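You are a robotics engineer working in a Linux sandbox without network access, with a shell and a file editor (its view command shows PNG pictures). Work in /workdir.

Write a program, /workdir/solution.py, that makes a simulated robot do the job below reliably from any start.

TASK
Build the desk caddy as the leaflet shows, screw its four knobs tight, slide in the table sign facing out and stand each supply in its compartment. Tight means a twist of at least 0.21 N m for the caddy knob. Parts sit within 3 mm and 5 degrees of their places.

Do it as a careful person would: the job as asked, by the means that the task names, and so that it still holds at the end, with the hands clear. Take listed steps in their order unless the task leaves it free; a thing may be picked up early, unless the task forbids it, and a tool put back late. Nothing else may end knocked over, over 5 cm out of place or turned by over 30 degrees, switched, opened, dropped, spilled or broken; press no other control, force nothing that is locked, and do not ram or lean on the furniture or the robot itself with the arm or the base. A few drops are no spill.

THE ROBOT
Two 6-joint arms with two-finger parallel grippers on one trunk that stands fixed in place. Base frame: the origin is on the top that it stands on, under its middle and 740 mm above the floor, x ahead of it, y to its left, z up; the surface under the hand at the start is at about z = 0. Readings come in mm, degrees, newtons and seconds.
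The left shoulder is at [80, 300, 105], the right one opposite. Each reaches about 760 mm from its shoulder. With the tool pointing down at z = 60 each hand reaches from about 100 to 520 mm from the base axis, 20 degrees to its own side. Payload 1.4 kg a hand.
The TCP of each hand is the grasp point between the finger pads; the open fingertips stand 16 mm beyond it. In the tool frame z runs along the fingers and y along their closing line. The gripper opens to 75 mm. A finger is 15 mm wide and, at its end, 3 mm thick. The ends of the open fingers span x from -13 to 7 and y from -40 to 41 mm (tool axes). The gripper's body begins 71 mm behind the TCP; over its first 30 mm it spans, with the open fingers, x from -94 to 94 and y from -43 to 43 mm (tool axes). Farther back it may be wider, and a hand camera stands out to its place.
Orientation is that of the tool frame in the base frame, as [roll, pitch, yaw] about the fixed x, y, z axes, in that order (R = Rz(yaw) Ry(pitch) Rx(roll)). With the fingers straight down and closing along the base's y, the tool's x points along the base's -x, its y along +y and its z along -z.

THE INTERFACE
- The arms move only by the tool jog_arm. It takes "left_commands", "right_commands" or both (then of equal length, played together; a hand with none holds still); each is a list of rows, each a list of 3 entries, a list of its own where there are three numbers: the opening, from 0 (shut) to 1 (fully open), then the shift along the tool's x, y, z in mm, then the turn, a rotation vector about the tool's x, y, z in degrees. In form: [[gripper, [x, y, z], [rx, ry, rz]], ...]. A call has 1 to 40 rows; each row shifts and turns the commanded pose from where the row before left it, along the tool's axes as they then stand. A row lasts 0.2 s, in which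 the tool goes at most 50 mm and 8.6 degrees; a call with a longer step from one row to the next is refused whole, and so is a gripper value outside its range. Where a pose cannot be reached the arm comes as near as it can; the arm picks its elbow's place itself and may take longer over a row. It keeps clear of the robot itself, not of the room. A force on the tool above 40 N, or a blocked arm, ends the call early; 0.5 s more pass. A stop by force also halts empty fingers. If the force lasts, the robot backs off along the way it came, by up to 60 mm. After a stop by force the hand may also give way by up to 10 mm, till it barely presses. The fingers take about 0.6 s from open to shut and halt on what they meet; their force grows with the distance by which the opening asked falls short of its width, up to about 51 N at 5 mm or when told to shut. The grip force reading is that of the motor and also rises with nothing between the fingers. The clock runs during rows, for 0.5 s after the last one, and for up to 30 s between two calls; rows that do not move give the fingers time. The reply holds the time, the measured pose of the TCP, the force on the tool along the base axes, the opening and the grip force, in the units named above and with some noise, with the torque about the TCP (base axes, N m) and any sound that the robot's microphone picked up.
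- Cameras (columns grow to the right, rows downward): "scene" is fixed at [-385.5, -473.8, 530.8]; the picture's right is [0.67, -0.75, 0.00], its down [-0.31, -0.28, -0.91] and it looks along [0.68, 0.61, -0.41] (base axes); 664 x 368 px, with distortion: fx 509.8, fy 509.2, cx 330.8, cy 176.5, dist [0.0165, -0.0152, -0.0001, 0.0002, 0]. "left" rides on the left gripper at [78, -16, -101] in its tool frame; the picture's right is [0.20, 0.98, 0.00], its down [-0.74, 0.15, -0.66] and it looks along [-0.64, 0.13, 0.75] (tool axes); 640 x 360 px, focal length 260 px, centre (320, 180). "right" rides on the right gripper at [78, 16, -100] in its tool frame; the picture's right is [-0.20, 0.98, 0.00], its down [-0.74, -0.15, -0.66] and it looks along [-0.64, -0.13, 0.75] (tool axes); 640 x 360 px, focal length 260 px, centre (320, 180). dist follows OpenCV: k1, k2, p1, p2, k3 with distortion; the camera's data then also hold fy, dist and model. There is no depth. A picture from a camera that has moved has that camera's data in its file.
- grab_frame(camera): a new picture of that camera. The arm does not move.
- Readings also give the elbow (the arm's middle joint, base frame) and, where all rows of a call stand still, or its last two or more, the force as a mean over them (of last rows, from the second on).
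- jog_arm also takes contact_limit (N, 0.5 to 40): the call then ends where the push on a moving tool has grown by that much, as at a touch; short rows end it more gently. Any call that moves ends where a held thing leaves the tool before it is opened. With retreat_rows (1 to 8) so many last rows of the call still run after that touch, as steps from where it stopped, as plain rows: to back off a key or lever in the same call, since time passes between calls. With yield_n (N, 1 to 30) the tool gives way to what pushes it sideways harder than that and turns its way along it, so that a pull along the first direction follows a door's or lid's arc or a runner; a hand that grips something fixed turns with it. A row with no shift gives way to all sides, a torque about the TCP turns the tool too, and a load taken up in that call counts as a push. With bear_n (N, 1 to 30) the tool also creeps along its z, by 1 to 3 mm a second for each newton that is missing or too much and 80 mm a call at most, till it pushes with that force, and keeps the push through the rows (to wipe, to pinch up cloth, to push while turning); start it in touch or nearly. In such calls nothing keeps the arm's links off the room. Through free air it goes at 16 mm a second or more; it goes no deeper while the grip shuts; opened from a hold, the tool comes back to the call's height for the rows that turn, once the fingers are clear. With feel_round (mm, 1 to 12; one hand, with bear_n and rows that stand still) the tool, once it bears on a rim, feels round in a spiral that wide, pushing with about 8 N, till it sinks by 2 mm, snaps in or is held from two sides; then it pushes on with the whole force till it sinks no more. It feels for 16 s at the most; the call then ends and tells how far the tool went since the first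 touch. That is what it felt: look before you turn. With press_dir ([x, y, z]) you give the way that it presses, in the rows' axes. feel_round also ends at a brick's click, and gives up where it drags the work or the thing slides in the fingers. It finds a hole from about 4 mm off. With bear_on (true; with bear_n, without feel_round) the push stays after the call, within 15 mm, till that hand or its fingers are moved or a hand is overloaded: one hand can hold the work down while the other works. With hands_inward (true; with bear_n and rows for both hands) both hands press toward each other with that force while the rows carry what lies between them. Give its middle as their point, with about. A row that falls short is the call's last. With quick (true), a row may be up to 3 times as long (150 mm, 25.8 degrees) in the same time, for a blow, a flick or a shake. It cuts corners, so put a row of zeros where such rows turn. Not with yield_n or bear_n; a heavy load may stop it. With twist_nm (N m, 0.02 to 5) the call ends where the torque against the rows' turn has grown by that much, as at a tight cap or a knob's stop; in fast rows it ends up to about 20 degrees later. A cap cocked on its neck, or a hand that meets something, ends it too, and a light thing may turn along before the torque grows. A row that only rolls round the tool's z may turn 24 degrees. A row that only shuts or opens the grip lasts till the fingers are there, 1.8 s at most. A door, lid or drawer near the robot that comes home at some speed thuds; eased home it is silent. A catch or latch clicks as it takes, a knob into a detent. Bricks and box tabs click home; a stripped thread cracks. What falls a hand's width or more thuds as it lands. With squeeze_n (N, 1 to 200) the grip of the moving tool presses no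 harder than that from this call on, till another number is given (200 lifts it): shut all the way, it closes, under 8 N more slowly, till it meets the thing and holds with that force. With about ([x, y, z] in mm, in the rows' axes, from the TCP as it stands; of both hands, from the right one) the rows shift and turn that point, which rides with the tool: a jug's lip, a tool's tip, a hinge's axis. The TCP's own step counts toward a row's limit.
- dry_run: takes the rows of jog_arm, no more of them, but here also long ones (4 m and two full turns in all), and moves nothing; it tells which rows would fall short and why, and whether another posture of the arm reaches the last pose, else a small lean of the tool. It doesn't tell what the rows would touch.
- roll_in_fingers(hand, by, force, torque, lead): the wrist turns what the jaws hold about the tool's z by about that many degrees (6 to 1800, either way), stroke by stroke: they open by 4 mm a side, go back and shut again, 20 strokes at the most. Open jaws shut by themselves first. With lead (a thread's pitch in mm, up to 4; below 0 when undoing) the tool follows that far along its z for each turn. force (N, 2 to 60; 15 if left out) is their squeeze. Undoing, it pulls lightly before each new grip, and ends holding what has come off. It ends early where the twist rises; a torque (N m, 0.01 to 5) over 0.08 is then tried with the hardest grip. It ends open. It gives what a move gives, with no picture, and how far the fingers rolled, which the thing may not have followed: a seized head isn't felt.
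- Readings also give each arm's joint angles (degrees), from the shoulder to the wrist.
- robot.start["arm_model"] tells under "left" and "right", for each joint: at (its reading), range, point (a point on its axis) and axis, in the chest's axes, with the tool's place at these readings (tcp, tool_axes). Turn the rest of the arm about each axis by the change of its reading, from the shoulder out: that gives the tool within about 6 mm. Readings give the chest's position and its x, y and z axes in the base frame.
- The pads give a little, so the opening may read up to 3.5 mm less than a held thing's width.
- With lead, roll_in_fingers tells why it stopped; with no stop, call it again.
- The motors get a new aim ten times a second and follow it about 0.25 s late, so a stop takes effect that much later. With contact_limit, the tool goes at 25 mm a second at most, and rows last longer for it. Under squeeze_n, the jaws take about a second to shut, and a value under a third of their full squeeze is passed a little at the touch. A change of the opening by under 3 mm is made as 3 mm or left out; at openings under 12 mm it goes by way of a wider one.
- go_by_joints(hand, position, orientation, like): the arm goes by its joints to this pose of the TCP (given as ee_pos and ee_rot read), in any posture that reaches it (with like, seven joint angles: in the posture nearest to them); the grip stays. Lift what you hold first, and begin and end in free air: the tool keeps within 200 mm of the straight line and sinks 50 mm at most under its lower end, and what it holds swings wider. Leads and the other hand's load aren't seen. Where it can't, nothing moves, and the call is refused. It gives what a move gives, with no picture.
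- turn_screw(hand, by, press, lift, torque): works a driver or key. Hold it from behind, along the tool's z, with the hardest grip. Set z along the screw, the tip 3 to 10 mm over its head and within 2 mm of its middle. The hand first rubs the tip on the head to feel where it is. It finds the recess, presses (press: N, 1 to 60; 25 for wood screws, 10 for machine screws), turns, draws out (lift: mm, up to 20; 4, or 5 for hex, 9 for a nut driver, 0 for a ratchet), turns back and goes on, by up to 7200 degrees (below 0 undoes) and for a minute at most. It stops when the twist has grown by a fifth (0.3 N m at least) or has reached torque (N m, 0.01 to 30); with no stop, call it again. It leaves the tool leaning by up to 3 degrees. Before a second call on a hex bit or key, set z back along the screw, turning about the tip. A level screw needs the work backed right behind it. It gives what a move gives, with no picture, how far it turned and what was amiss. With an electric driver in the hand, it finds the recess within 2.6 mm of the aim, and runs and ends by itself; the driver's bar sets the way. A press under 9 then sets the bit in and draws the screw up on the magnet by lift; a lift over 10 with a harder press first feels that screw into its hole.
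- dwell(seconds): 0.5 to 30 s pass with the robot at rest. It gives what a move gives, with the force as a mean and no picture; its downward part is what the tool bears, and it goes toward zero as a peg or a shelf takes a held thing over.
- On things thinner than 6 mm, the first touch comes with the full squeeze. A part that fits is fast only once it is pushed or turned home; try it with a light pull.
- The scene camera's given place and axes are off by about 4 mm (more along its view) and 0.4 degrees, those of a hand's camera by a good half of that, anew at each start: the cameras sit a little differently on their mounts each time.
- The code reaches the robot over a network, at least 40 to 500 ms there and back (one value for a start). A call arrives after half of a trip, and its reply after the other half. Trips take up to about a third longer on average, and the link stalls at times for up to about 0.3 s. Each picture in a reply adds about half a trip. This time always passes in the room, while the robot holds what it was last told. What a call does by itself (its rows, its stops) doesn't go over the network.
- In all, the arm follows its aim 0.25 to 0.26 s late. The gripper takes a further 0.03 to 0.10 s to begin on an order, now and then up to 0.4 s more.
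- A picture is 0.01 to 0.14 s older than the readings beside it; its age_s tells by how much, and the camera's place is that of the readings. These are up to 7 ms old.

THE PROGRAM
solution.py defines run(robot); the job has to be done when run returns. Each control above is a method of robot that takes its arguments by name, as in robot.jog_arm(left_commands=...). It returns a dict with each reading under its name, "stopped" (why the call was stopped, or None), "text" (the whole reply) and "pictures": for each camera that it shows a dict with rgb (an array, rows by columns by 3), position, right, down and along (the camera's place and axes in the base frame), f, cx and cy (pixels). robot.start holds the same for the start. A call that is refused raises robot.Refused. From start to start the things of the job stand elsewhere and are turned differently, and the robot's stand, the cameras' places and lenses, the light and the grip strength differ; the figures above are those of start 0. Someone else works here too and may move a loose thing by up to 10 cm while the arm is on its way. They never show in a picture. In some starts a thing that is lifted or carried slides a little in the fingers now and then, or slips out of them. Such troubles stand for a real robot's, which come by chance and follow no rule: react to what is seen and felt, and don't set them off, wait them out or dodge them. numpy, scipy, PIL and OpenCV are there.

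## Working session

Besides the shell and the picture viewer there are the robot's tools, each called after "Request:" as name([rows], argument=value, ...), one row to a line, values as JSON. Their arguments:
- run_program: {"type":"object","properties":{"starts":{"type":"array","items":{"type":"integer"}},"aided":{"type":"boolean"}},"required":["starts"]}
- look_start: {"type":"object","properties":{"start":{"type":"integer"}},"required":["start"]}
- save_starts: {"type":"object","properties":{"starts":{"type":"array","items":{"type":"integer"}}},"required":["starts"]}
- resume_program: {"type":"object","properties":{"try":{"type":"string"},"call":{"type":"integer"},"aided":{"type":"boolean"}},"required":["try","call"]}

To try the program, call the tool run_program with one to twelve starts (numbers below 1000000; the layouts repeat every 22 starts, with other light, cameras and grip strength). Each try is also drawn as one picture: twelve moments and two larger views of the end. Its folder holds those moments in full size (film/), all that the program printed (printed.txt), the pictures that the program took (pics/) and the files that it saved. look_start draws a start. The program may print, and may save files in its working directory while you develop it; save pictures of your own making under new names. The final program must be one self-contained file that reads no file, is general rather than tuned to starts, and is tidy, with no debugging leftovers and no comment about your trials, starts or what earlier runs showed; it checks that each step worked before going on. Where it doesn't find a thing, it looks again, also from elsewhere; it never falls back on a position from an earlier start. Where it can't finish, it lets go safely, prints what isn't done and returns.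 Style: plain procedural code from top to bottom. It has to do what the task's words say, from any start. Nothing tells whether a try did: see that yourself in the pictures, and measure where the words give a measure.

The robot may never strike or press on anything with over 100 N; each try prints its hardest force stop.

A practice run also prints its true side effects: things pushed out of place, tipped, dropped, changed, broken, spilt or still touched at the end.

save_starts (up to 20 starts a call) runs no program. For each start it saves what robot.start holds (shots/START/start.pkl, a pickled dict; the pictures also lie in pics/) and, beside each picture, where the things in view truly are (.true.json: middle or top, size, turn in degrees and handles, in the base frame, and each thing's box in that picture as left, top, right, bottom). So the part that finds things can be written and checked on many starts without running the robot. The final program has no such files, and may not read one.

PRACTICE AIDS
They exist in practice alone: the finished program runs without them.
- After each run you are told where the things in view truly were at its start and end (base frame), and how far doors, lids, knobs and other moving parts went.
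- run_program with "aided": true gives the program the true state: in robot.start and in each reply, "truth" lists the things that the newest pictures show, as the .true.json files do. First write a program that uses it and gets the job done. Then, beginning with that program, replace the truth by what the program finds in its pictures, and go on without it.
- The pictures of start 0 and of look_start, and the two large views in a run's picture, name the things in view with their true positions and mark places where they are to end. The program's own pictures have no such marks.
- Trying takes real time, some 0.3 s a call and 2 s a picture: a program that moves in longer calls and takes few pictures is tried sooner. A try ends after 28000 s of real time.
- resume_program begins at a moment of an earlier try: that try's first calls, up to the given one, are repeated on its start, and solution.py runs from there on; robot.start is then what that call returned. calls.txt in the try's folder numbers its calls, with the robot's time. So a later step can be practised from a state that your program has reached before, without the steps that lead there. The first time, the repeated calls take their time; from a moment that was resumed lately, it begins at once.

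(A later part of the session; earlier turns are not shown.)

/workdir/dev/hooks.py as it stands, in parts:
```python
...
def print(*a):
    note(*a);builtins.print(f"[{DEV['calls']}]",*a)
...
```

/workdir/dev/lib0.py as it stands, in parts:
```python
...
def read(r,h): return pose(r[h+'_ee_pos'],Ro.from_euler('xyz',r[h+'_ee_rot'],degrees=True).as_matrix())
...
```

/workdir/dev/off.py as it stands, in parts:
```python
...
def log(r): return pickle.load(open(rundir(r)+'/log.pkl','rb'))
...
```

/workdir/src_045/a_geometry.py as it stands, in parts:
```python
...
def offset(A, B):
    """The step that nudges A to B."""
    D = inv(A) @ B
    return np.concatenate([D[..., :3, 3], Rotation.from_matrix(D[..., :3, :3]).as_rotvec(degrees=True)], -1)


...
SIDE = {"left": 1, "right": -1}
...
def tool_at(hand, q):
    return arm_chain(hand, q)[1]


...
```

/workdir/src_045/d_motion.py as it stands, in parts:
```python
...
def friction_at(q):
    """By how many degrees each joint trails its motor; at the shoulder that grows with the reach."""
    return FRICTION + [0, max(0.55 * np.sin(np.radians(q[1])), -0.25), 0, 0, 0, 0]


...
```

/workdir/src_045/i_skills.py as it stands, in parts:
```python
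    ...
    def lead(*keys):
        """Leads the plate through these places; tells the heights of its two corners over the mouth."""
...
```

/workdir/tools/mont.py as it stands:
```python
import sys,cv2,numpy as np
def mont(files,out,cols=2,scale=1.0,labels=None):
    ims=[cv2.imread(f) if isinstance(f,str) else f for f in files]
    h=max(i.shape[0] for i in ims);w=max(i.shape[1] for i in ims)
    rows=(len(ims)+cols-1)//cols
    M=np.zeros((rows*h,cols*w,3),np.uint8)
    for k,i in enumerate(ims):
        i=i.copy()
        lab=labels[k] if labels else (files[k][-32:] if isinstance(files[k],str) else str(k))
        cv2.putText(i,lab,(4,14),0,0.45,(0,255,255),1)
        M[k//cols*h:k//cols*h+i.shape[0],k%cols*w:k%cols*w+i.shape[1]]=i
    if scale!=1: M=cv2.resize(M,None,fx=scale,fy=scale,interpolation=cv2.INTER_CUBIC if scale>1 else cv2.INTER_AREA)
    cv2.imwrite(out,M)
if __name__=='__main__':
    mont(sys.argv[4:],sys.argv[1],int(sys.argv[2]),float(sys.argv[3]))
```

```bash
cd /workdir; cat src/g_finding.py; sed -n 1,100p src/a_geometry.py
```

```text
def table_share(views, points):
    """For each point, how much of the sight of it goes through to the bare table."""
    sight, table = np.zeros((2, len(points)))
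    for view in views:
        weight = clear_sight(view, points)
        weight = weight ** 2 * (weight > 0.04)
        sight, table = sight + weight, table + weight * view["like"][TABLE][nearest_pixels(view, points)]
    return table / (sight + 1e-9)


def map_room(job, views):
    """Notes where the leaflets and the walls begin, and where the table is covered by something unknown."""
    for view in views:
        note_cover(job, view)
    places = table_places(10)
    x, y = places[:, 0, X], places[0, :, Y]
    bare = table_share(views, places.reshape(-1, 3)).reshape(len(x), len(y)) > 0.15
    covered = ~ndimage.binary_opening(bare, np.ones((3, 3))) & (x > NEAREST_LEAFLET)[:, None]
    far = np.where(ndimage.binary_opening(covered, np.ones((7, 9))), x[:, None], x[-1]).min(0) - 5
    job["far edge"], job["back wall"] = (y, ndimage.minimum_filter1d(far, 5)), np.percentile(far, 85)
    lanes = y[bare[x < NEAREST_LEAFLET].mean(0) > 0.25]
    job["side edges"] = (lanes.min(initial=-NEAREST_WALL), lanes.max(initial=NEAREST_WALL))
    job["clutter"] = KDTree(places[~bare][is_vacant(job, places[~bare], 25), :2])


def note_cover(job, view):
    """Notes for each pixel how far off the nearest known thing is that covers it."""
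    view["cover"] = np.full(view["rgb"].shape[:2], 1e4, np.float32)
    middles = [(apply(inv(view["camera"]) @ t["pose"], t["model"]["points"].mean(0)), t) for t in standing_things(job)]
    for middle, thing in sorted(middles, key=lambda m: -m[0][Z]):
        if middle[Z] > 80:
            outline = project(view, apply(thing["pose"], thing["model"]["points"])).astype(np.int32)
            cv2.fillConvexPoly(view["cover"], cv2.convexHull(outline), float(middle[Z]))


def clear_sight(view, points):
    """How well the view shows each point, where no known thing is in the way."""
    depth = apply(inv(view["camera"]), points)[..., Z]
    return sight_of(view["camera"], view["free"], points) * (depth < view["cover"][nearest_pixels(view, points)])


def agreement(views, poses, marks, colours):
    """For each pose, how well the views agree that these marks have one of these colours."""
    points = apply(poses, np.array(marks, float))
    sight, match = np.full(points.shape[:2], 0.1), np.zeros(points.shape[:2])
    for view in views:
        near = np.flatnonzero(sight_of(view["camera"], view["free"], points[:, 0]) > 0.06)
        weight = clear_sight(view, points[near].reshape(-1, 3)).reshape(-1, len(marks))
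        image = np.max([widened(view, colour, 4) for colour in colours], 0)
        sight[near] += weight
        match[near] += weight * image[nearest_pixels(view, points[near])].T
    return (match / sight).mean(1)


def grounded(job, places):
    """These places, on the table or on the base."""
    on_base = np.abs(apply(inv(job["caddy"]["pose"]), places)[:, :2]).max(1) < 70
    return np.c_[places[:, :2], FLOOR * on_base]


def is_vacant(job, places, margin=8):
    """Which of these places are not taken by anything known."""
    spots = grounded(job, places)[:, None] + [0, 0, 9]
    return np.min([gap_to_room(job, spots, 0)] + [gap_to_thing(t, spots, margin) for t in standing_things(job)], 0) > 0


def solitude(job, places):
    """Less than 1 for places within something large and unknown."""
    return 1 - 0.5 * ramp(job["clutter"].query_ball_point(places[:, :2], 60, return_length=True), 20, 50)


def likely_poses(job, views, thing):
    """Where the thing may be, the best first: its colours are there and not round about."""
    marks, colours, (reach, _, length) = thing["marks"], thing["colours"], thing["model"]["bounds"][1]
    rest = pose(apply(thing["rest"], marks[0]) * [-1, -1, 0]) @ thing["rest"]
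    places = grounded(job, table_places(6).reshape(-1, 3))
    places = places[is_vacant(job, places) & (is_lying(thing) | (places[:, Z] == 0))]
    first = agreement(views, pose(places) @ rest, marks[np.abs(apply(rest, marks)[:, :2]).max(1) < 1], colours)
    first -= agreement(views, pose(places), [(0, 0, 15 + (2 * reach if is_lying(thing) else length))], colours) / 2
    places = places[np.argsort(-first * solitude(job, places))[:max(1, min(700, (first > 0.2).sum()))]]
    poses = (pose(places[:, None], spin(Z, np.arange(0, 360.0, 10 if has_heading(thing) else 360))) @ rest).reshape(-1, 4, 4)
    about = np.array([*(spin(Z, np.arange(0, 360.0, 90)) @ [reach + 14, 0, 0.7 * length]), (0, 0, length + 14), (0, 0, -14)])
    scores = agreement(views, poses, marks, colours) - agreement(views, poses, about[apply(rest, about)[:, Z] > 0], colours)
    scores *= solitude(job, poses[:, :3, 3])
    if thing["rack"]:
        scores *= ramp(agreement(views, poses, RACK_MARKS, [BROWN]), -0.1, 0.5)
    found = []
    while len(found) < 5 + thing["count"] and scores.max() > 0.15:
        found.append(poses[scores.argmax()])
        note("likely", thing["name"], scores.max(), found[-1][:2, 3], yaw_of(found[-1]))
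        scores[np.linalg.norm((poses - found[-1])[:, :2, 3], axis=1) < 35] = 0
    return found


def confirm(job, views, thing):
    """Fits the thing to the views that show its supposed place best; tells how well they bear it out."""
    corners, marks = apply(thing["pose"], np.array(thing["model"]["bounds"])), apply(thing["pose"], thing["marks"])
    sights = np.array([sight_of(v["camera"], v["free"], corners).min() * (clear_sight(v, marks) > 0).mean() for v in views])
    found, matches = [], []
    for n in np.argsort(-sights)[:min(6, (sights > 0.06).sum())]:
        matches.append(locate(job, views[n], thing, 24 if thing["thickness"] > 28 else 12))
        if matches[-1]:
            found.append([*thing["pose"][:3, 3], yaw_of(thing["pose"] @ inv(thing["rest"]))])
            shift = np.subtract(found, found[-1])
            shift = np.median(np.c_[shift[:, :3], wrap(shift[:, 3], 360 / len(thing["signs"]))], 0)
            thing["pose"] = levelled(pose(shift[:3]) @ turned(thing["pose"], shift[3]), thing["rest"])
    note("confirm", thing["name"], thing["pose"][:2, 3], np.array(matches))
    return sum(sorted(matches)[-3:]) / np.clip(len(matches), 1.3, 3)


def find(job, views, kind):
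    """Looks in the views for the lost things of this kind."""
    for rest in kind["rests"]:
        lost, candidates = [t for t in lost_things(job) if t["name"] == kind["name"]], []
        for view in views if lost else []:
            note_cover(job, view)
        for guess in likely_poses(job, views, dict(lost[0], rest=rest)) if lost else []:
            seen = dict(lost[0], rest=pose([0, 0, guess[Z, 3]], rest[:3, :3]), pose=guess, signs=0 * lost[0]["signs"], state="loose")
            candidates.append((confirm(job, views, seen), seen))
        for match, seen in sorted(candidates, key=lambda c: -c[0]):
            if lost and match > 0.45 and is_vacant(job, apply(seen["pose"], seen["marks"][:1]))[0]:
                lost.pop(0).update(seen)
                job["racks"] += [rack_of(seen)] * seen["rack"]
                note("found", seen["name"], match, seen["pose"][:3, 3], yaw_of(seen["pose"]), seen["signs"])


def lost_things(job):
    return [t for t in job["things"] if t["state"] == "lost"]


def pushed_aside(job):
    """The things that can no longer stand where they were seen, since the caddy has come there."""
    return [t for t in standing_things(job)[1:]
            if not is_lying(t) and gap_to_thing(job["caddy"], raised(t["pose"], 3)[None, :3, 3], t["thickness"] / 2) < -5]


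def find_caddy(job, views):
    """Looks in the views for the caddy near where it was."""
    seen = [dict(job["caddy"]) for _ in views]
    matches = [locate(job, view, caddy, 112) for view, caddy in zip(views, seen)]
    if max(matches, default=0) > 0.4:
        job["caddy"].update(seen[np.argmax(matches)], state="loose")


def look_round(job, places, count, earlier=()):
    """Takes up to count pictures of these places with each hand that is near them."""
    views = []
    for hand in job["hands"]:
        near = places[np.linalg.norm(places - arm_root(hand), axis=1) < 660]
        if len(near) > len(places) / 5:
            views += look_over(job, hand, near[::1 + len(near) // 400], count, [*earlier, *views])
    return views


def survey(job):
    """Maps the table and finds the things on it, with closer looks at all that is not bare table."""
    views = get_bearings(job)
    map_room(job, views)
    for _ in range(3):
        views += look_round(job, np.pad(job["clutter"].data, ((0, 0), (0, 1))), 4, views)
        for kind in KINDS:
            find(job, views, kind)
        map_room(job, views)
        if not lost_things(job):
            break
    job["floor"] = OVER_CLUTTER


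def search(job, thing):
    """Looks for a lost thing, first round where it was last seen and then farther off."""
    job["floor"], views, places = OVER_EVERYTHING, [], table_places(25).reshape(-1, 3)
    for hand in [hand for hand in job["hands"] if not job["held"][hand]]:
        job["opening"][hand] = 0
    for radius, count in ((150, 3), (300, 4), (2000, 8)):
        near = places[np.linalg.norm(places - thing.get("pose", job["caddy"]["pose"])[:3, 3], axis=1) < radius]
        views += look_round(job, near[gap_to_room(job, near[:, None], 0) > 0], count, views)
        if thing is job["caddy"]:
            find_caddy(job, views)
        else:
            find(job, views, thing)
        if thing["state"] != "lost":
            job["floor"] = OVER_CLUTTER
            return
    raise RuntimeError(f"the {thing['name']} is nowhere to be seen")


"""Builds the desk caddy: posts, walls, dividers, knobs, table sign and supplies.

Lengths are in mm, angles in degrees, poses are 4 x 4 matrices. Everything that is known about the
robot and the table is kept in one dict, `job`.
"""
import cv2
import numpy as np
from scipy import ndimage
from scipy.optimize import least_squares
from scipy.spatial import ConvexHull, KDTree
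from scipy.spatial.transform import Rotation

# ---------------------------------------------------------------- poses

X, Y, Z = 0, 1, 2
DOWN = np.diag([-1.0, 1.0, -1.0])


def spin(axis, degrees):
    """Rotation matrices about one of the three axes."""
    a = np.radians(degrees)
    i, j = (axis + 1) % 3, (axis + 2) % 3
    R = np.zeros(np.shape(a) + (3, 3))
    R[..., axis, axis] = 1
    R[..., i, i] = R[..., j, j] = np.cos(a)
    R[..., j, i], R[..., i, j] = np.sin(a), -np.sin(a)
    return R


def pose(place=(0, 0, 0), R=np.eye(3)):
    T = np.zeros(np.broadcast_shapes(np.shape(place)[:-1], R.shape[:-2]) + (4, 4))
    T[..., :3, :3], T[..., :3, 3], T[..., 3, 3] = R, place, 1
    return T


def upright(x, y, z=0.0, yaw=0.0):
    return pose([x, y, z], spin(Z, yaw))


def inv(T):
    R = np.swapaxes(T[..., :3, :3], -1, -2)
    return pose(-np.einsum("...ij,...j->...i", R, T[..., :3, 3]), R)


def apply(T, points):
    return points @ np.swapaxes(T[..., :3, :3], -1, -2) + (T[:3, 3] if T.ndim == 2 else T[..., None, :3, 3])


def raised(T, height):
    return pose([0, 0, height]) @ T


def turned(T, degrees):
    """T turned about the vertical through its origin."""
    return pose(T[..., :3, 3], spin(Z, np.array(degrees, float)) @ T[..., :3, :3])


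def yaw_of(T):
    return np.degrees(np.arctan2(T[1, 0], T[0, 0]))


def levelled(T, rest):
    """The pose nearest to T in which a thing rests on the table as it does in the pose rest."""
    return pose(T[:3, 3] * [1, 1, 0]) @ turned(rest, yaw_of(T @ inv(rest)))


def wrap(degrees, period=360):
    return (degrees + period / 2) % period - period / 2


def is_near(a, b, limit):
    """Whether two poses differ by less than this many millimetres and degrees."""
    return np.abs(offset(a, b)).max() < limit


def nudge(T, step):
    """T moved in its own axes by three shifts and a rotation vector."""
    return T @ pose(step[:3], Rotation.from_rotvec(step[3:], degrees=True).as_matrix())


def offset(A, B):
    """The step that nudges A to B."""
    D = inv(A) @ B
    return np.concatenate([D[..., :3, 3], Rotation.from_matrix(D[..., :3, :3]).as_rotvec(degrees=True)], -1)


def between(A, B, count):
    """Poses on the straight way from A to B, without A."""
    return np.array([nudge(A, offset(A, B) * k / count) for k in range(1, count + 1)])


def ramp(x, zero, one):
    return np.clip((x - zero) / (one - zero), 0, 1)


def band(x, a, b, c, d):
    return np.minimum(ramp(x, a, b), ramp(x, d, c))


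# ---------------------------------------------------------------- the arms' kinematics
```

```bash
cd /workdir; cat dev/w2.py dev/u9.py dev/w1.py dev/off.py dev/m1.py; cat tools/ev.sh tools/nt.sh; cat tools/build.py
```

```text
exec(open('/workdir/dev/off.py').read())
import os
import re,glob
np.set_printoptions(precision=2,suppress=True,linewidth=200)
rows=[]
for d in sorted(sum([glob.glob('/workdir/runs/'+a+'*') for a in sys.argv[1:]],[])):
    r=d.split('/')[-1];N=open(d+'/notes.txt').read().split('\n') if os.path.exists(d+'/log.pkl') else []
    if not N: continue
    L=log(r);C={l[1]:l for l in L if l[0]=='call'};V=[l for l in L if l[0]=='view']
    for i,l in enumerate(N):
        if 'PULLED' not in l: continue
        calls=[];j=i-1
        while 'turn 3.5' in N[j]: calls.insert(0,int(N[j][1:].split()[0]));j-=1
        loc=[x for x in N[i:i+6] if 'locate caddy' in x];y=[float(re.findall(r'(\S+)\s*\]$',x)[0]) for x in loc if float(x.split()[4])>.4][:1]
        v=[x for x in V if x[1]<calls[0]][-1][2];hand=v['hand'];c0=v['things'][0]['pose'][:3,3];k=v['tool'][:3,3]
        R=[C[c][4] for c in calls];tw=np.array([x[hand+'_moment'][2] for x in R])
        if tw.max()<0.2 or not y: continue
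        out=[]
        for n,x in enumerate(R):
            F=np.array(x[hand+'_wrist_force']);M=np.array(x[hand+'_moment'])
            inw=(c0-k)*[1,1,0];inw/=np.linalg.norm(inw);inw=spin(Z,y[0]*(n+1)/len(R))@inw;side=np.cross([0,0,1],inw)
            T=read_pose(x,hand);ang=np.degrees(np.arccos(abs(T[:3,Y]@inw)))
            out.append((-M@side,-M@-inw,-F@inw,-F@side,F[2],ang))
        o=np.array(out)[len(out)//3:].mean(0)
        print(r[4:],calls[-1],hand[0],'n',len(R),'spin %5.1f'%y[0],'tw %.2f'%tw[len(tw)//3:].mean(),'Min %5.2f Mside %5.2f Fin %4.1f Fside %4.1f Fz %4.1f ang %2.0f'%tuple(o),'total in %5.2f'%(o[0]+.092*o[2]))
import re,sys,glob,numpy as np
for d in sorted(glob.glob('/workdir/runs/'+sys.argv[1]+'*')):
    L=open(d+'/notes.txt').read().split('\n');print(d[-12:])
    for i,l in enumerate(L):
        if 'PULLED' in l:
            T=[];j=i-1
            while 'turn 3.5' in L[j]: m=re.search(r'False (\S+) \[(.*?)\] \S+ (\S+)',L[j]);T.insert(0,(float(m[1]),float(m[2].split(',')[2]),float(m[3])));j-=1
            loc=[x for x in L[i:i+6] if 'locate caddy' in x];y=[float(re.findall(r'(\S+)\s*\]$',x)[0]) for x in loc if float(x.split()[4])>.4][:1]
            T=np.array(T);print('  ',l.split()[0][1:],'n',len(T),'tw',' '.join(f'{x*100:.0f}' for x in T[:,0]),'| F',' '.join(f'{x:.0f}' for x in T[::4,1]),'| z',T[0,2],T[-1,2],'idle',l.split()[-1],'spin',y)
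exec(open('/workdir/dev/off.py').read())
import time
np.set_printoptions(precision=2,suppress=True,linewidth=200)
note=print
for r,n,name in (('045_start347',1715,'glue stick'),('045_start340',1205,'crayon tube')):
    job=ck(r,n)
    T={t['name']:t for t in job['things']}
    s=T[name]
    print(r,[(t['name'],t['pose'][:3,3].round(),round(yaw_of(t['pose']))) for t in standing_things(job)],job['troubles'])
    print('far',np.interp([-400,-350,-300,-250,-200,-150],*job['far edge']))
    ways=ways_to_take(job,[s])
    for w in ways: print(w[0],len(w[2]),np.sort(w[3])[:8],tilt_of(w[2][np.argsort(w[3])])[:8])
    print('best way',best_way(job,ways)[:2],'with relay',strain_with_relay(job,[s]))
    for t in standing_things(job):
        if t is s: continue
        j2,_=supposing(job,t,state='lost') if t is not job['caddy'] else supposing(job,t,pose=upright(250,0,0,yaw_of(t['pose'])))
        w2=ways_to_take(j2,[s])
        print('without',t['name'],[(w[0],len(w[2]),w[3].min().round(1)) for w in w2],best_way(j2,w2)[:2],strain_with_relay(j2,[s]), 'its ways',[(w[0],len(w[2]),w[3].min().round(1)) for w in ways_to_take(job,[t])] if t is not job['caddy'] else '')
import glob,sys,pickle
sys.path.insert(0,'/workdir/tools')
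from mont import mont
for f in sorted(glob.glob('/workdir/src/*.py')): exec(compile(open(f).read(),f,'exec'))
np.set_printoptions(precision=2,suppress=True,linewidth=190)
def note(*a): print(*[round(float(x),2) if isinstance(x,(float,np.floating)) else x for x in a])
def checkpoint(*a): pass
def rundir(r): return sorted(glob.glob(f'/workdir/runs/{r}*'))[0]
def log(r): return pickle.load(open(rundir(r)+'/log.pkl','rb'))
def ck(r,c): return pickle.load(open(rundir(r)+f'/ck_{c}.pkl','rb'))
def toview(d):
    rgb=cv2.imdecode(d['png'],1);v=dict(rgb=rgb,like=colour_maps(rgb,d.get('tint',USUAL_TINT)),focal=d['f'],centre=d['c'],camera=d['camera'],hand=d['hand'],joints=d['joints'],tool=d['tool'],fingers=finger_model(d['width']),things=d['things'],width=d['width'])
    v['free']=d['free'] if 'free' in d else open_view(dict(mount={d['hand']:inv(d['tool'])@d['camera']},held={d['hand']:None}),d['hand'],d['width']);return v
def views(r,calls=None): return {l[1]:toview(l[2]) for l in log(r) if l[0]=='view' and (calls is None or l[1] in calls)}
def draw(view,bodies=(),s=2,crop=None,gamma=.8):
    im=cv2.resize(np.clip(255*(view['rgb']/255)**gamma,0,255).astype(np.uint8)[...,::-1],None,fx=s,fy=s,interpolation=cv2.INTER_CUBIC)
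    for n,b in enumerate(bodies):
        E=visible_edges(view,[b]+[c for c in bodies if c is not b]) if len(b['model']['points']) else None
        for p,N in zip((project(view,apply(b['pose'],E['points']))+.5)*s-.5,E['normals']):
            t=np.array([N[1],-N[0]])*s*.4;cv2.line(im,tuple(np.round((p-t)*8).astype(int)),tuple(np.round((p+t)*8).astype(int)),(255,0,255),1,cv2.LINE_AA,3)
    im=im[::-1,::-1].copy()
    if crop: x,y,a,b=crop;im=im[max(0,int((y-b)*s)):int((y+b)*s),max(0,int((x-a)*s)):int((x+a)*s)].copy()
    return im
def classes(view):
    pal=np.array([[120,160,120],[120,190,230],[30,70,140],[0,0,255],[0,255,255],[0,255,0],[255,0,0],[200,200,0],[255,255,255],[0,140,255],[255,0,160],[60,60,60],[0,0,0]],float)
    M=view['like'].astype(float);return (pal[M.argmax(0)]*M.max(0)[...,None]).astype(np.uint8)[::-1,::-1].copy()
class Fake:
    def __init__(s,n): s.start=pickle.load(open(f'/workdir/shots/{n}/start.pkl','rb'))
def pfit(builder,p0,cases,rounds=4,prior=2.0,leeway=(3,3,3,2,2,2)):
    """cases: [view,pose,other bodies]; fits the builder's parameters and every pose"""
    from scipy.spatial import cKDTree
    p=np.array(p0,float);n=len(p)
    for it in range(rounds):
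        M=builder(*p);P=[builder(*(p+.1*e)) for e in np.eye(n)];H=np.eye(n)/prior**2;g=(np.array(p0)-p)/prior**2;res=[]
        for c in cases:
            v=c[0];b=dict(model=M,pose=c[1]);B=[b]+c[2];fit(v,B,leeway,stages=ROUGH_TO_FINE[(0 if it==0 else 3):]);c[1]=b['pose']
            E=visible_edges(v,B);px=project(v,apply(b['pose'],E['points']));sh,cl=match_by_contrast(v,px,E,2.5 if it<rounds-2 else 1.5)
            w=cl/(1+(sh/.7)**2);J=[]
            def allpts(m):
                eye=apply(inv(b['pose']),v['camera'][:3,3]);pts=[m['points']];ds=[m['directions']]
                for x,y,r,z0,z1,_ in m['cylinders']:
                    dx,dy=eye[:2]-(x,y)
                    if np.hypot(dx,dy)>1.2*r and z1-z0>=2:
                        hs=spaced(z0,z1,m['step'])[:,None]*[0,0,1]
                        for a in np.arctan2(dy,dx)+np.arccos(r/np.hypot(dx,dy))*np.array([1,-1]): pts.append([x+r*np.cos(a),y+r*np.sin(a),0]+hs);ds.append(np.tile([0,0,1.],(len(hs),1)))
                return np.vstack(pts),np.vstack(ds)
            A,D=allpts(M);d0=D[cKDTree(A).query(E['points'])[1]]
            for m in P:
                A2,D2=allpts(m);k=cKDTree(np.c_[A2,10*D2]).query(np.c_[E['points'],10*d0])[1];dl=A2[k]-E['points'];dl-=(dl*(d0+D2[k])/2).sum(1)[:,None]*(d0+D2[k])/2;dl[np.linalg.norm(dl,axis=1)>.3]=0
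                J.append(((project(v,apply(b['pose'],E['points']+dl))-px)*E['normals']).sum(1)/.1)
            for e in np.eye(6): J.append(((project(v,apply(nudge(b['pose'],.01*e),E['points']))-px)*E['normals']).sum(1)/.01)
            J=np.array(J).T;A_=J.T@(J*w[:,None])*4;A_[n:,n:]+=np.diag(1/np.square(leeway));b_=J.T@(w*sh)*4
            K=A_[:n,n:]@np.linalg.inv(A_[n:,n:]);H+=A_[:n,:n]-K@A_[n:,:n];g+=b_[:n]-K@b_[n:];res.append(np.sqrt((w*sh**2).sum()/w.sum()))
        p=p+np.linalg.solve(H,g);print(p,'sd',np.sqrt(np.diag(np.linalg.inv(H))),'rms',np.mean(res).round(2))
    return p
def th(v,n): return next(t for t in v['things'] if t['name']==n)
def fing(v): return dict(model=v['fingers'],pose=v['tool'])
import json
def old_survey(r):
    job=pickle.load(open(sorted(glob.glob(rundir(r)+'/ck_*.pkl'))[0],'rb'));V=[]
    for c,v in views(r).items():
        if v['width']<5 and v['joints'][3]<100 and v['hand'] in (job['hands'] if len(job['hands'])==2 else ['left']): v['call']=c;place_camera(job,v);V.append(v)
    job['tint']={}
    for h in {v['hand'] for v in V}: measure_tint(job,[v for v in V if v['hand']==h])
    return job,V
def true_things(n):
    out={}
    for f in glob.glob(f'/workdir/shots/{n}/**/*.true.json',recursive=True):
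        d=json.load(open(f))
        for t in (d if isinstance(d,list) else d['things']): out[t['name'],tuple(np.round(t['centre']))]=t
    return list(out.values())
def ortho(V,step=2.5):
    P=table_places(step);F=P.reshape(-1,3);acc=np.zeros(P.shape);W=np.zeros(P.shape[:2])
    for v in V:
        w=(sight_of(v['camera'],v['free'],F).reshape(P.shape[:2]))**3;acc+=w[...,None]*sample(v['rgb'],project(v,P));W+=w
    return (acc/(W[...,None]+1e-9))[::-1,::-1,::-1].astype(np.uint8).copy()
def run_truth(r):
    out={}
    for l in log(r):
        if l[0]=='call':
            for t in l[4].get('truth') or []: out[t['name'],tuple(np.round(t['centre']))]=t
    return list(out.values())
def report(job,tr):
    pairs=[]
    for t in job['things']:
        key=t['name'].split()[0].replace('caddy','base');c=[u for u in tr if key in u['name'] and (key!='glue' or t['name'] in u['name'])]
        if t['state']=='lost': print('  LOST',t['name'],[u['centre'] for u in c]);continue
        if not c: print('  ?',t['name'],t['pose'][:2,3]);continue
        pairs.append((t,min(c,key=lambda u:np.linalg.norm(t['pose'][:2,3]-u['centre'][:2]))))
    A=np.array([t['pose'][:3,3] for t,u in pairs]);B=np.array([u['centre'] for t,u in pairs])
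    x=least_squares(lambda x:(apply(upright(x[0],x[1],0,x[2]),A)-B)[:,:2].ravel(),[0,0,0.],loss='cauchy',f_scale=4).x;D=np.linalg.norm((apply(upright(x[0],x[1],0,x[2]),A)-B)[:,:2],axis=1);print('  frame',x,'median',np.median(D).round(1))
    for (t,u),d in zip(pairs,D):
        a=wrap(yaw_of(t['pose'])+x[2]-u['yaw'],360 if len(t['signs'])>1 else 180) if has_heading(t) else 0
        if d>10 or abs(a)>8: print('  OFF',t['name'],t['pose'][:2,3],u['centre'],round(d),round(a),t['signs'])
def relinked(job):
    for t in job['things'][1:]: t.update({a:b for a,b in [k for k in KINDS if k['name']==t['name']][0].items() if a!='signs'})
    return job
def last_ck(r,call):
    return relinked(ck(r,max(c for c in (int(f.split('_')[-1][:-4]) for f in glob.glob(rundir(r)+'/ck_*.pkl')) if c<=call)))
def gaps_by_term(job,hand,q,width):
    q=q[None];(c,r),(L,lr)=arm_balls(job,hand,q,width);out=[]
    for nm,C,R in (('hand',c,r),('link',L,lr)):
        for t in standing_things(job)+job['racks']:
            g=[gap_to_thing(t,C[:,i:i+1],R[i:i+1])[0] for i in range(len(R))];out.append((min(g),nm,int(np.argmin(g)),t.get('name','rack')))
        out+=[(gap_to_room(job,C,R)[0],nm,'room'),(gap_to_balls(C,R,MAST_BALLS[:,:3],MAST_BALLS[:,3])[0],nm,'mast')]
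        for k,(a,b) in enumerate(arm_balls(job,other(hand),PARKED,75)): out.append((gap_to_balls(C,R,a,b)[0],nm,'parked',k))
    out+=[(gap_to_balls(c,r,COLUMN_BALLS[:,:3],COLUMN_BALLS[:,3])[0],'column'),(gap_to_balls(c,r,L[:,:5],lr[:5])[0],'self')]
    return [(round(float(o[0]),1),)+o[1:] for o in sorted(out,key=lambda o:o[0])[:5]]
def relink(job):
    job.setdefault('lead',dict.fromkeys(SIDE,np.zeros(6)));job.setdefault('aim known',dict.fromkeys(SIDE,False));job.setdefault('barred',{h:[] for h in SIDE})
    for t in job['things']+job['racks']: t.setdefault('margin',0);t.setdefault('missing',False)
    for t in job['things'][1:]:
        k=[k for k in KINDS if k['name']==t['name']][0]
        t.update({a:b for a,b in k.items() if a!='signs'})
    job['caddy']['model']=joined([(BASE,np.eye(4))]+[(t['model'],t['seat']) for t in job['things'] if is_in(t)]) if any(is_in(t) for t in job['things']) else BASE
def main(robot):
    job=new_job(Spy(robot)) if STATE is None else restore(robot)
    if STATE is not None: relink(job)
    if STATE is not None or any(attempt(job,survey) for _ in range(3)):
        for kinds in STEPS[:globals().get('LAST',99)]:
            if not do_step(job,kinds): break
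    finish_job(job)
#!/bin/bash
# ev.sh RUNDIR [pattern] : main events
grep -E "${2:-Trouble|choice|STOPPED|seated|width|Traceback|Error}" /workdir/runs/$1/notes.txt | sed -E 's/  +/ /g; s/\[ /[/g; s/ \]/]/g' | cut -c1-${3:-130}
#!/bin/bash
# nt.sh RUNDIR FROM TO [exclude pattern] : notes between two calls
awk -v a=$2 -v b=$3 '{c=substr($1,2)+0; if(c>=a&&c<=b) print}' /workdir/runs/$1/notes.txt | grep -v -E "${4:-^$}" | sed -E 's/  +/ /g; s/\[ /[/g; s/ \]/]/g' | cut -c1-${5:-150}
import sys,glob,zlib,base64
# build.py [dev/exp.py [RUNDIR CALL]]  -> solution.py ; without arguments the clean final file
src=''.join(open(f).read() for f in sorted(glob.glob('/workdir/src/*.py')))
if len(sys.argv)>1:
    src+='\n'+open('/workdir/dev/hooks.py').read()
    if len(sys.argv)>2:
        d=glob.glob(f'/workdir/runs/{sys.argv[2]}*')[0]
        src+=f"\nSTATE_CALL={sys.argv[3]}\nSTATE='{base64.b64encode(zlib.compress(open(f'{d}/ck_{sys.argv[3]}.pkl','rb').read())).decode()}'\n"
    else: src+='\nSTATE=None\n'
    src+=open(sys.argv[1]).read()
    src+='''
def run(robot):
    try: main(robot)
    except Exception: traceback.print_exc(file=__import__('sys').stdout)
    finally: finish()
'''
else:
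    import re
    src=re.sub(r'(?m)^ *(note|checkpoint)\(.*\n','',src).rstrip()+'\n'
compile(src,'solution.py','exec');open('/workdir/solution.py','w').write(src);print(len(src.splitlines()),'lines')
```

```bash
cd /workdir; cat dev/hooks.py; sed -n 100,150p src/a_geometry.py; cat dev/u10.py
```

```text
# ---- dev hooks
import pickle,time,base64,zlib,traceback
np.set_printoptions(precision=2,suppress=True,linewidth=190)
LOG=[];DEV=dict(calls=0,t0=time.time(),t=0,ck=[])
import builtins
NOTES=open('notes.txt','w')
def note(*a):
    builtins.print(f"[{DEV['calls']} {DEV['t']:.0f}s]",*[round(float(x),2) if isinstance(x,(float,np.floating)) else x for x in a],file=NOTES,flush=True)
def print(*a):
    note(*a);builtins.print(f"[{DEV['calls']}]",*a)
def strip(job): return {k:v for k,v in job.items() if k not in('robot','views')}
def checkpoint(job,name):
    j=strip(job);j['reading']={k:v for k,v in j['reading'].items() if k!='pictures'}
    pickle.dump(j,open(f"ck_{DEV['calls']}.pkl",'wb'));note('CHECKPOINT',name)
class Spy:
    Refused=None
    def __init__(s,robot): s.r=robot;s.start=robot.start;s.Refused=robot.Refused;LOG.append(('start',robot.start))
    def __getattr__(s,n):
        f=getattr(s.r,n)
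        def g(**k):
            DEV['calls']+=1;r=f(**k);DEV['t']=r.get('t',DEV['t'])
            if r.get('truth') is not None: DEV['truth']=r['truth']
            if r.get('stopped'): note('STOPPED',n,r['stopped'][:150])
            LOG.append(('call',DEV['calls'],n,k,{a:b for a,b in r.items() if a!='pictures'}))
            return r
        return g
_look=look
def look(job,hand):
    v=_look(job,hand)
    LOG.append(('view',DEV['calls'],dict(png=cv2.imencode('.png',v['rgb'].astype(np.uint8))[1],f=v['focal'],c=v['centre'],hand=hand,tint=job['tint'][hand],free=v['free'],joints=v['joints'],width=job['reading'][hand+'_gripper_width'],tool=v['tool'],camera=v['camera'],
        things=[{k:(x.copy() if isinstance(x,np.ndarray) else x) for k,x in t.items() if k!='model'} for t in job['things']])))
    return v
_drive=drive
def drive(job,hand,path,rest=1,**o):
    a=job['aim'][hand].copy();q0=motor_joints(job,hand);r=_drive(job,hand,path,rest,**o)
    LOG.append(('drive',DEV['calls'],hand,a,np.array(path),q0,motor_joints(job,hand),o,r));return r
def truth(name): return [(t['centre'],t.get('yaw'),t.get('tilt')) for t in DEV.get('truth',[]) if name in t['name']]
def finish():
    pickle.dump(LOG,open('log.pkl','wb'));note('real time',time.time()-DEV['t0'])
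def restore(robot):
    job=pickle.loads(zlib.decompress(base64.b64decode(STATE)));job['robot']=Spy(robot);job['views']=[];DEV['calls']=STATE_CALL;return job
# ---------------------------------------------------------------- the arms' kinematics

SIDE = {"left": 1, "right": -1}
LOWEST = np.array([-148, -88, 29, -88, 2, -118.0])
HIGHEST = np.array([173, 118, 147, 88, 178, 118.0])
UPPER_ARM, FOREARM, FOREARM_BEND, WRIST_LINK, SHOULDER_OUT = 264.0, 252.24, 13.76, 74.0, 20.0
WRIST_IN_TOOL = np.array([-44.0, 0.0, -166.3])


def arm_root(hand):
    return np.array([60.0, 300.0 * SIDE[hand], 105.0])


def arm_chain(hand, q):
    """Shoulder, elbow and the two wrist joints at the joint angles q, and the tool's pose."""
    q = np.moveaxis(np.asarray(q, float), -1, 0)
    swing, pitch = spin(Z, -SIDE[hand] * q[0]), q[1] + q[2] + q[3] - 180
    joints = [arm_root(hand) + SHOULDER_OUT * swing[..., X]]
    for length, angle in ((UPPER_ARM, q[1]), (FOREARM, q[1] + q[2] - FOREARM_BEND), (-WRIST_LINK, pitch)):
        joints.append(joints[-1] + length * (swing @ spin(Y, angle))[..., Z])
    R = swing @ spin(Y, pitch) @ spin(X, SIDE[hand] * (q[4] - 90)) @ spin(Z, SIDE[hand] * q[5]) @ DOWN
    return joints, pose(joints[-1] - R @ WRIST_IN_TOOL, R)


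def tool_at(hand, q):
    return arm_chain(hand, q)[1]


def joints_for(hand, T):
    """Joint angles for the tool pose T; not a number where it is too far away."""
    wrist = T[..., :3, 3] + T[..., :3, :3] @ WRIST_IN_TOOL - arm_root(hand)
    swing = np.degrees(np.arctan2(wrist[..., Y], wrist[..., X]))
    M = spin(Z, -swing) @ T[..., :3, :3] @ DOWN
    pitch = np.arctan2(M[..., 0, 2], M[..., 2, 2])
    lean = np.degrees(np.arcsin(np.clip(-M[..., 1, 2], -1, 1)))
    roll = np.degrees(np.arctan2(M[..., 1, 0], M[..., 1, 1]))
    out = np.hypot(wrist[..., X], wrist[..., Y]) - SHOULDER_OUT + WRIST_LINK * np.sin(pitch)
    up = wrist[..., Z] + WRIST_LINK * np.cos(pitch)
    cosine = (out ** 2 + up ** 2 - UPPER_ARM ** 2 - FOREARM ** 2) / (2 * UPPER_ARM * FOREARM)
    bend = np.arccos(np.where(np.abs(cosine) <= 1, cosine, np.nan))
    shoulder = np.degrees(np.arctan2(out, up) - np.arctan2(FOREARM * np.sin(bend), UPPER_ARM + FOREARM * cosine))
    elbow = np.degrees(bend) + FOREARM_BEND
    s = SIDE[hand]
    return np.stack([-s * swing, shoulder, elbow, 180 + np.degrees(pitch) - shoulder - elbow, 90 + s * lean, s * roll], -1)


def joint_room(q):
    """Degrees left to the nearest joint limit."""
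    return np.nan_to_num(np.minimum(q - LOWEST, HIGHEST - q).min(-1), nan=-999)


exec(open('/workdir/dev/off.py').read())
# u10.py RUN a b hand: drives with forces
r=sys.argv[1];a,b=int(sys.argv[2]),int(sys.argv[3]);h=sys.argv[4]
for l in log(r):
    if l[0]=='call' and a<=l[1]<=b and l[2]=='jog_arm':
        d=l[4];R=l[3][h+'_commands'];print(l[1],len(R),np.sum([x[1] for x in R],0).round(1),np.sum([x[2] for x in R],0).round(1),'z',d[h+'_ee_pos'][2],'yaw',d[h+'_ee_rot'][2],d[h+'_wrist_force'],d[h+'_moment'][2],d[h+'_gripper_width'],(d.get('stopped') or '')[:18],l[3].get('twist_nm',''))
```

```bash
cd /workdir; cat > dev/x1.py <<'E'
exec(open('/workdir/dev/off.py').read())
def jac(hand,q):
    T=tool_at(hand,q);D=offset(T,tool_at(hand,q+0.01*np.eye(6)))/0.01
    return np.c_[D[:,:3]@T[:3,:3].T/1000,np.radians(D[:,3:]@T[:3,:3].T)]*180/np.pi   # rows: joints; m/rad, rad/rad
for r in sys.argv[1:]:
    L=log(r);C={l[1]:l for l in L if l[0]=='call'};lead={h:np.zeros(6) for h in SIDE};rows={h:[] for h in SIDE}
    for l in L:
        if l[0]=='call' and l[2]=='go_by_joints': lead[l[3]['hand']]=np.zeros(6)
        if l[0]!='drive': continue
        _,c,h,a,path,q0,q1,o,res=l
        for q in path:
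            lead[h]=np.clip(lead[h]+10*(q-a),-friction_at(q),friction_at(q));a=q
        if res: lead[h]=np.zeros(6);continue
        x=C[c][4];w=np.r_[x[h+'_wrist_force'],x[h+'_moment']]
        rows[h].append((a+lead[h]-q1,-jac(h,q1)@w,q1,w,c))
    for h in SIDE:
        if len(rows[h])<100: continue
        E,T,Q,W=[np.array([x[k] for x in rows[h]]) for k in range(4)]
        out=[]
        for j in range(6):
            f=least_squares(lambda p:p[0]*E[:,j]+p[1]-T[:,j],[0.5,0],loss='cauchy',f_scale=.1)
            out.append('%.3f %+.2f (%.2f)'%(*f.x,1.48*np.median(np.abs(f.fun))))
        print(r,h,len(E),' | '.join(out))
E
python3 dev/x1.py 045_start347 045_start340 045_start331 045_start339 045_start344 045_start351
```

```text
045_start347 left 297 0.153 -0.00 (0.27) | -0.110 +0.34 (0.60) | 1.200 +0.33 (0.85) | -0.319 +0.01 (0.79) | -0.003 +0.00 (0.13) | 0.038 -0.00 (0.12)
045_start347 right 841 0.524 -0.07 (0.30) | 0.191 +0.40 (0.67) | 1.316 +0.38 (0.86) | 0.373 +0.23 (1.10) | 0.118 -0.06 (0.15) | 0.070 +0.03 (0.13)
045_start340 left 261 0.330 +0.06 (0.28) | 0.158 +0.37 (0.45) | 1.001 +0.43 (0.92) | 0.104 +0.07 (0.55) | 0.010 -0.01 (0.15) | 0.039 -0.04 (0.10)
045_start340 right 509 0.487 -0.02 (0.23) | 0.299 +0.28 (0.42) | 1.395 +0.28 (0.72) | 0.116 +0.12 (0.56) | 0.023 -0.04 (0.20) | 0.071 +0.02 (0.09)
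045_start331 right 818 0.127 -0.03 (0.23) | 0.149 +0.28 (0.39) | 1.139 +0.13 (0.74) | -0.006 +0.12 (0.59) | 0.057 -0.03 (0.18) | 0.060 +0.02 (0.10)
045_start339 left 978 0.223 +0.00 (0.35) | 0.083 +0.30 (0.52) | 1.102 +0.52 (0.67) | 0.361 +0.19 (0.57) | 0.051 +0.04 (0.19) | 0.030 -0.03 (0.10)
045_start344 left 112 0.454 +0.07 (0.30) | -0.058 +0.34 (0.56) | 1.683 +0.21 (0.90) | -0.090 +0.18 (0.77) | -0.042 -0.05 (0.12) | 0.172 +0.00 (0.08)
045_start344 right 851 0.530 -0.01 (0.29) | 0.812 +0.29 (0.54) | 0.832 +0.72 (0.80) | 0.146 +0.12 (0.71) | 0.112 -0.03 (0.19) | 0.051 +0.02 (0.10)
045_start351 left 719 0.278 +0.09 (0.29) | 0.167 +0.32 (0.42) | 1.149 +0.21 (0.77) | -0.112 +0.07 (0.63) | 0.052 +0.01 (0.18) | 0.057 -0.00 (0.10)
```

```bash
cd /workdir; cat >> dev/x1.py <<'E'
    h='right';sel=[x for x in rows[h] if 860<x[4]<1040 and (x[3][2]>9 or x[4]%7==0)]
    for x in sel[:70]: print(x[4],x[0],x[1],x[3])
E
python3 dev/x1.py 045_start347
```

```text
045_start347 left 297 0.153 -0.00 (0.27) | -0.110 +0.34 (0.60) | 1.200 +0.33 (0.85) | -0.319 +0.01 (0.79) | -0.003 +0.00 (0.13) | 0.038 -0.00 (0.12)
045_start347 right 841 0.524 -0.07 (0.30) | 0.191 +0.40 (0.67) | 1.316 +0.38 (0.86) | 0.373 +0.23 (1.10) | 0.118 -0.06 (0.15) | 0.070 +0.03 (0.13)
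875 [ 0.2   0.45  0.43 -0.25  0.12 -0.24] [ 0.38  0.42 -0.03 -0.32 -0.16 -0.05] [-0.4  -1.7   1.1   0.03  0.03  0.02]
882 [-0.06  1.27 -0.26 -0.71  0.12  0.86] [-0.43  0.53 -0.15 -0.61  0.1   0.11] [-2.1  -0.5   1.9  -0.09  0.04  0.13]
889 [ 0.12  0.5  -1.78  0.63  0.11 -0.11] [-0.09  0.12 -2.45 -2.44  0.18 -0.08] [-8.7  -5.8   0.3   0.14 -0.03 -0.1 ]
903 [ 0.29 -0.62  0.13 -0.26  0.43 -0.21] [ 0.37  0.06  1.14  0.99 -0.12  0.09] [ 4.    2.    0.2   0.07  0.1  -0.07]
910 [ 0.04 -0.36 -1.37  0.22  0.31 -0.04] [ 0.07 -0.14 -1.32 -1.13  0.05  0.07] [-3.9  -3.3  -0.6   0.14 -0.01  0.03]
917 [ 0.26 -0.89  0.63 -0.47  0.2  -0.34] [-0.31  0.73  2.52  1.75 -0.07  0.22] [ 5.1   5.4   2.4  -0.05  0.05 -0.11]
924 [ 0.22 -0.93  0.53 -0.46  0.38 -0.39] [-0.07  0.03  0.46  0.37  0.09  0.01] [ 1.1   1.3   0.2   0.03  0.08 -0.06]
931 [-0.13 -0.34  0.73 -1.04  0.14  0.95] [0.12 0.98 1.52 0.7  0.06 0.09] [3.1  1.5  3.1  0.08 0.12 0.11]
938 [ 0.22 -0.62  0.65 -0.5   0.35 -0.35] [ 0.08  0.59  1.69  1.1  -0.16  0.17] [ 3.8   2.8   2.   -0.01  0.07 -0.04]
952 [-0.16 -0.66  1.15 -1.62  0.39  0.71] [-0.29  0.63  1.42  0.95  0.2   0.04] [2.8  2.7  1.7  0.1  0.   0.12]
959 [ 0.25 -0.57  0.33 -0.29  0.38 -0.35] [ 0.05  0.54  2.28  1.71 -0.19  0.23] [ 5.6   4.4   1.7   0.01  0.02 -0.08]
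968 [ 0.3   1.04  1.56 -1.71  0.15  0.07] [-0.28  2.43  2.93  0.52 -0.12  0.16] [ 2.4   3.    9.2  -0.21  0.57 -0.04]
973 [-0.19 -0.49  0.08 -0.34  0.41  0.31] [ 0.14  0.27  1.37  1.01 -0.17  0.22] [ 3.9   2.4   1.   -0.02  0.08  0.02]
980 [-0.28 -0.74 -0.29  0.45  0.33  0.77] [-0.2  -0.03  0.88  0.85  0.03  0.17] [ 2.4   2.5  -0.2   0.02 -0.01  0.02]
984 [ 0.26  1.14  1.8  -2.19 -0.05  0.79] [-0.26  3.05  4.06  1.07 -0.36  0.25] [ 4.2   4.4  11.3  -0.32  0.51 -0.06]
985 [ 0.06  2.12  1.31 -1.89 -0.29  0.63] [ 0.02  2.81  2.37 -0.38 -0.4   0.01] [ 0.1   0.2  10.9  -0.39  0.54 -0.05]
986 [ 0.09  2.29  1.95 -2.6  -0.39  0.67] [-0.6   3.81  4.32  0.64 -0.32  0.21] [ 2.2   4.1  14.2  -0.43  0.61 -0.05]
987 [-0.31  2.29  0.94 -1.88 -0.92  1.6 ] [-0.2   1.81  0.11 -1.25 -0.05 -0.08] [-4.5  -3.2   6.    0.01  0.12  0.14]
988 [-0.46  3.19  2.59 -3.61 -1.45  0.91] [-0.86  5.19  4.88  0.14 -0.42  0.19] [-0.1   3.1  18.7  -0.45  0.65  0.  ]
989 [-0.65  3.5   1.15 -2.39 -1.75  1.88] [-0.81  3.78  2.31 -1.24 -0.3   0.03] [-4.   -0.3  14.5  -0.58  0.59  0.06]
990 [-0.63  3.47  1.15 -2.42 -1.97  2.3 ] [-0.51  3.49  1.8  -1.43 -0.31  0.03] [-4.   -1.6  13.3  -0.46  0.58  0.12]
991 [-0.59  3.29  1.31 -2.48 -2.22  2.35] [-0.31  2.67  1.32 -1.25 -0.27  0.13] [-2.7  -1.6  10.6  -0.4   0.59  0.19]
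992 [-0.56  3.57  2.81 -3.91 -2.32  1.89] [-1.07  5.21  4.34 -0.44 -0.32  0.28] [-1.5   2.2  19.   -0.46  0.76  0.16]
993 [-0.74  3.68  1.65 -2.9  -2.82  2.06] [-0.34  4.09  2.56 -1.13 -0.43  0.14] [-2.6  -1.3  15.   -0.34  0.63  0.16]
994 [-0.74  3.84  1.34 -2.64 -3.    2.37] [-0.03  3.76  1.8  -1.68 -0.53  0.11] [-3.3  -3.   14.4  -0.43  0.71  0.18]
995 [-0.6   3.84  1.31 -2.56 -3.07  2.51] [-0.7   4.24  2.87 -1.02 -0.37  0.22] [-2.5   0.   15.7  -0.43  0.65  0.19]
996 [-0.62  3.84  1.35 -2.62 -3.26  2.39] [-0.13  3.96  2.19 -1.39 -0.52  0.17] [-2.7  -2.2  14.6  -0.35  0.61  0.19]
997 [-0.4   3.72  1.44 -2.67 -3.14  2.59] [-0.05  3.83  2.22 -1.27 -0.54  0.24] [-1.9  -2.   14.2  -0.35  0.63  0.22]
998 [-0.28  3.53  1.7  -2.93 -3.21  2.49] [-0.3   3.78  2.37 -1.07 -0.42  0.28] [-1.7  -1.   13.9  -0.32  0.6   0.24]
999 [-0.39  3.56  1.62 -3.03 -3.23  3.48] [-0.2   3.83  1.89 -1.55 -0.57  0.36] [-2.8  -2.6  14.1  -0.38  0.54  0.37]
1000 [-0.64  3.77  1.39 -2.92 -3.56  3.74] [-0.38  3.68  1.79 -1.51 -0.45  0.35] [-3.1  -2.2  13.5  -0.34  0.51  0.37]
1001 [-0.05  0.72 -1.87  0.36 -0.76  0.4 ] [ 0.44 -1.59 -2.8  -1.48 -0.03 -0.24] [-4.1  -4.6  -4.9  -0.13 -0.07 -0.03]
1008 [-0.23 -0.04  0.33 -0.51 -0.23  0.73] [-0.76  0.46  1.24  0.79  0.58 -0.14] [ 2.    3.3   4.   -0.03  0.05 -0.01]
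1036 [ 0.07 -0.45  0.21 -0.21  0.33  0.15] [ 0.07  0.18  1.37  1.04 -0.09  0.23] [4.   2.6  0.9  0.   0.14 0.04]
1037 [ 0.07  1.12  1.99 -2.26 -0.02  0.16] [-0.12  2.84  3.65  0.96 -0.31  0.23] [ 3.5   3.   10.3  -0.13  0.42  0.02]
1038 [-0.01  1.77  2.61 -3.07 -0.23  0.11] [-0.57  3.93  4.13  0.42 -0.3   0.16] [ 1.    2.9  14.5  -0.33  0.53 -0.01]
```

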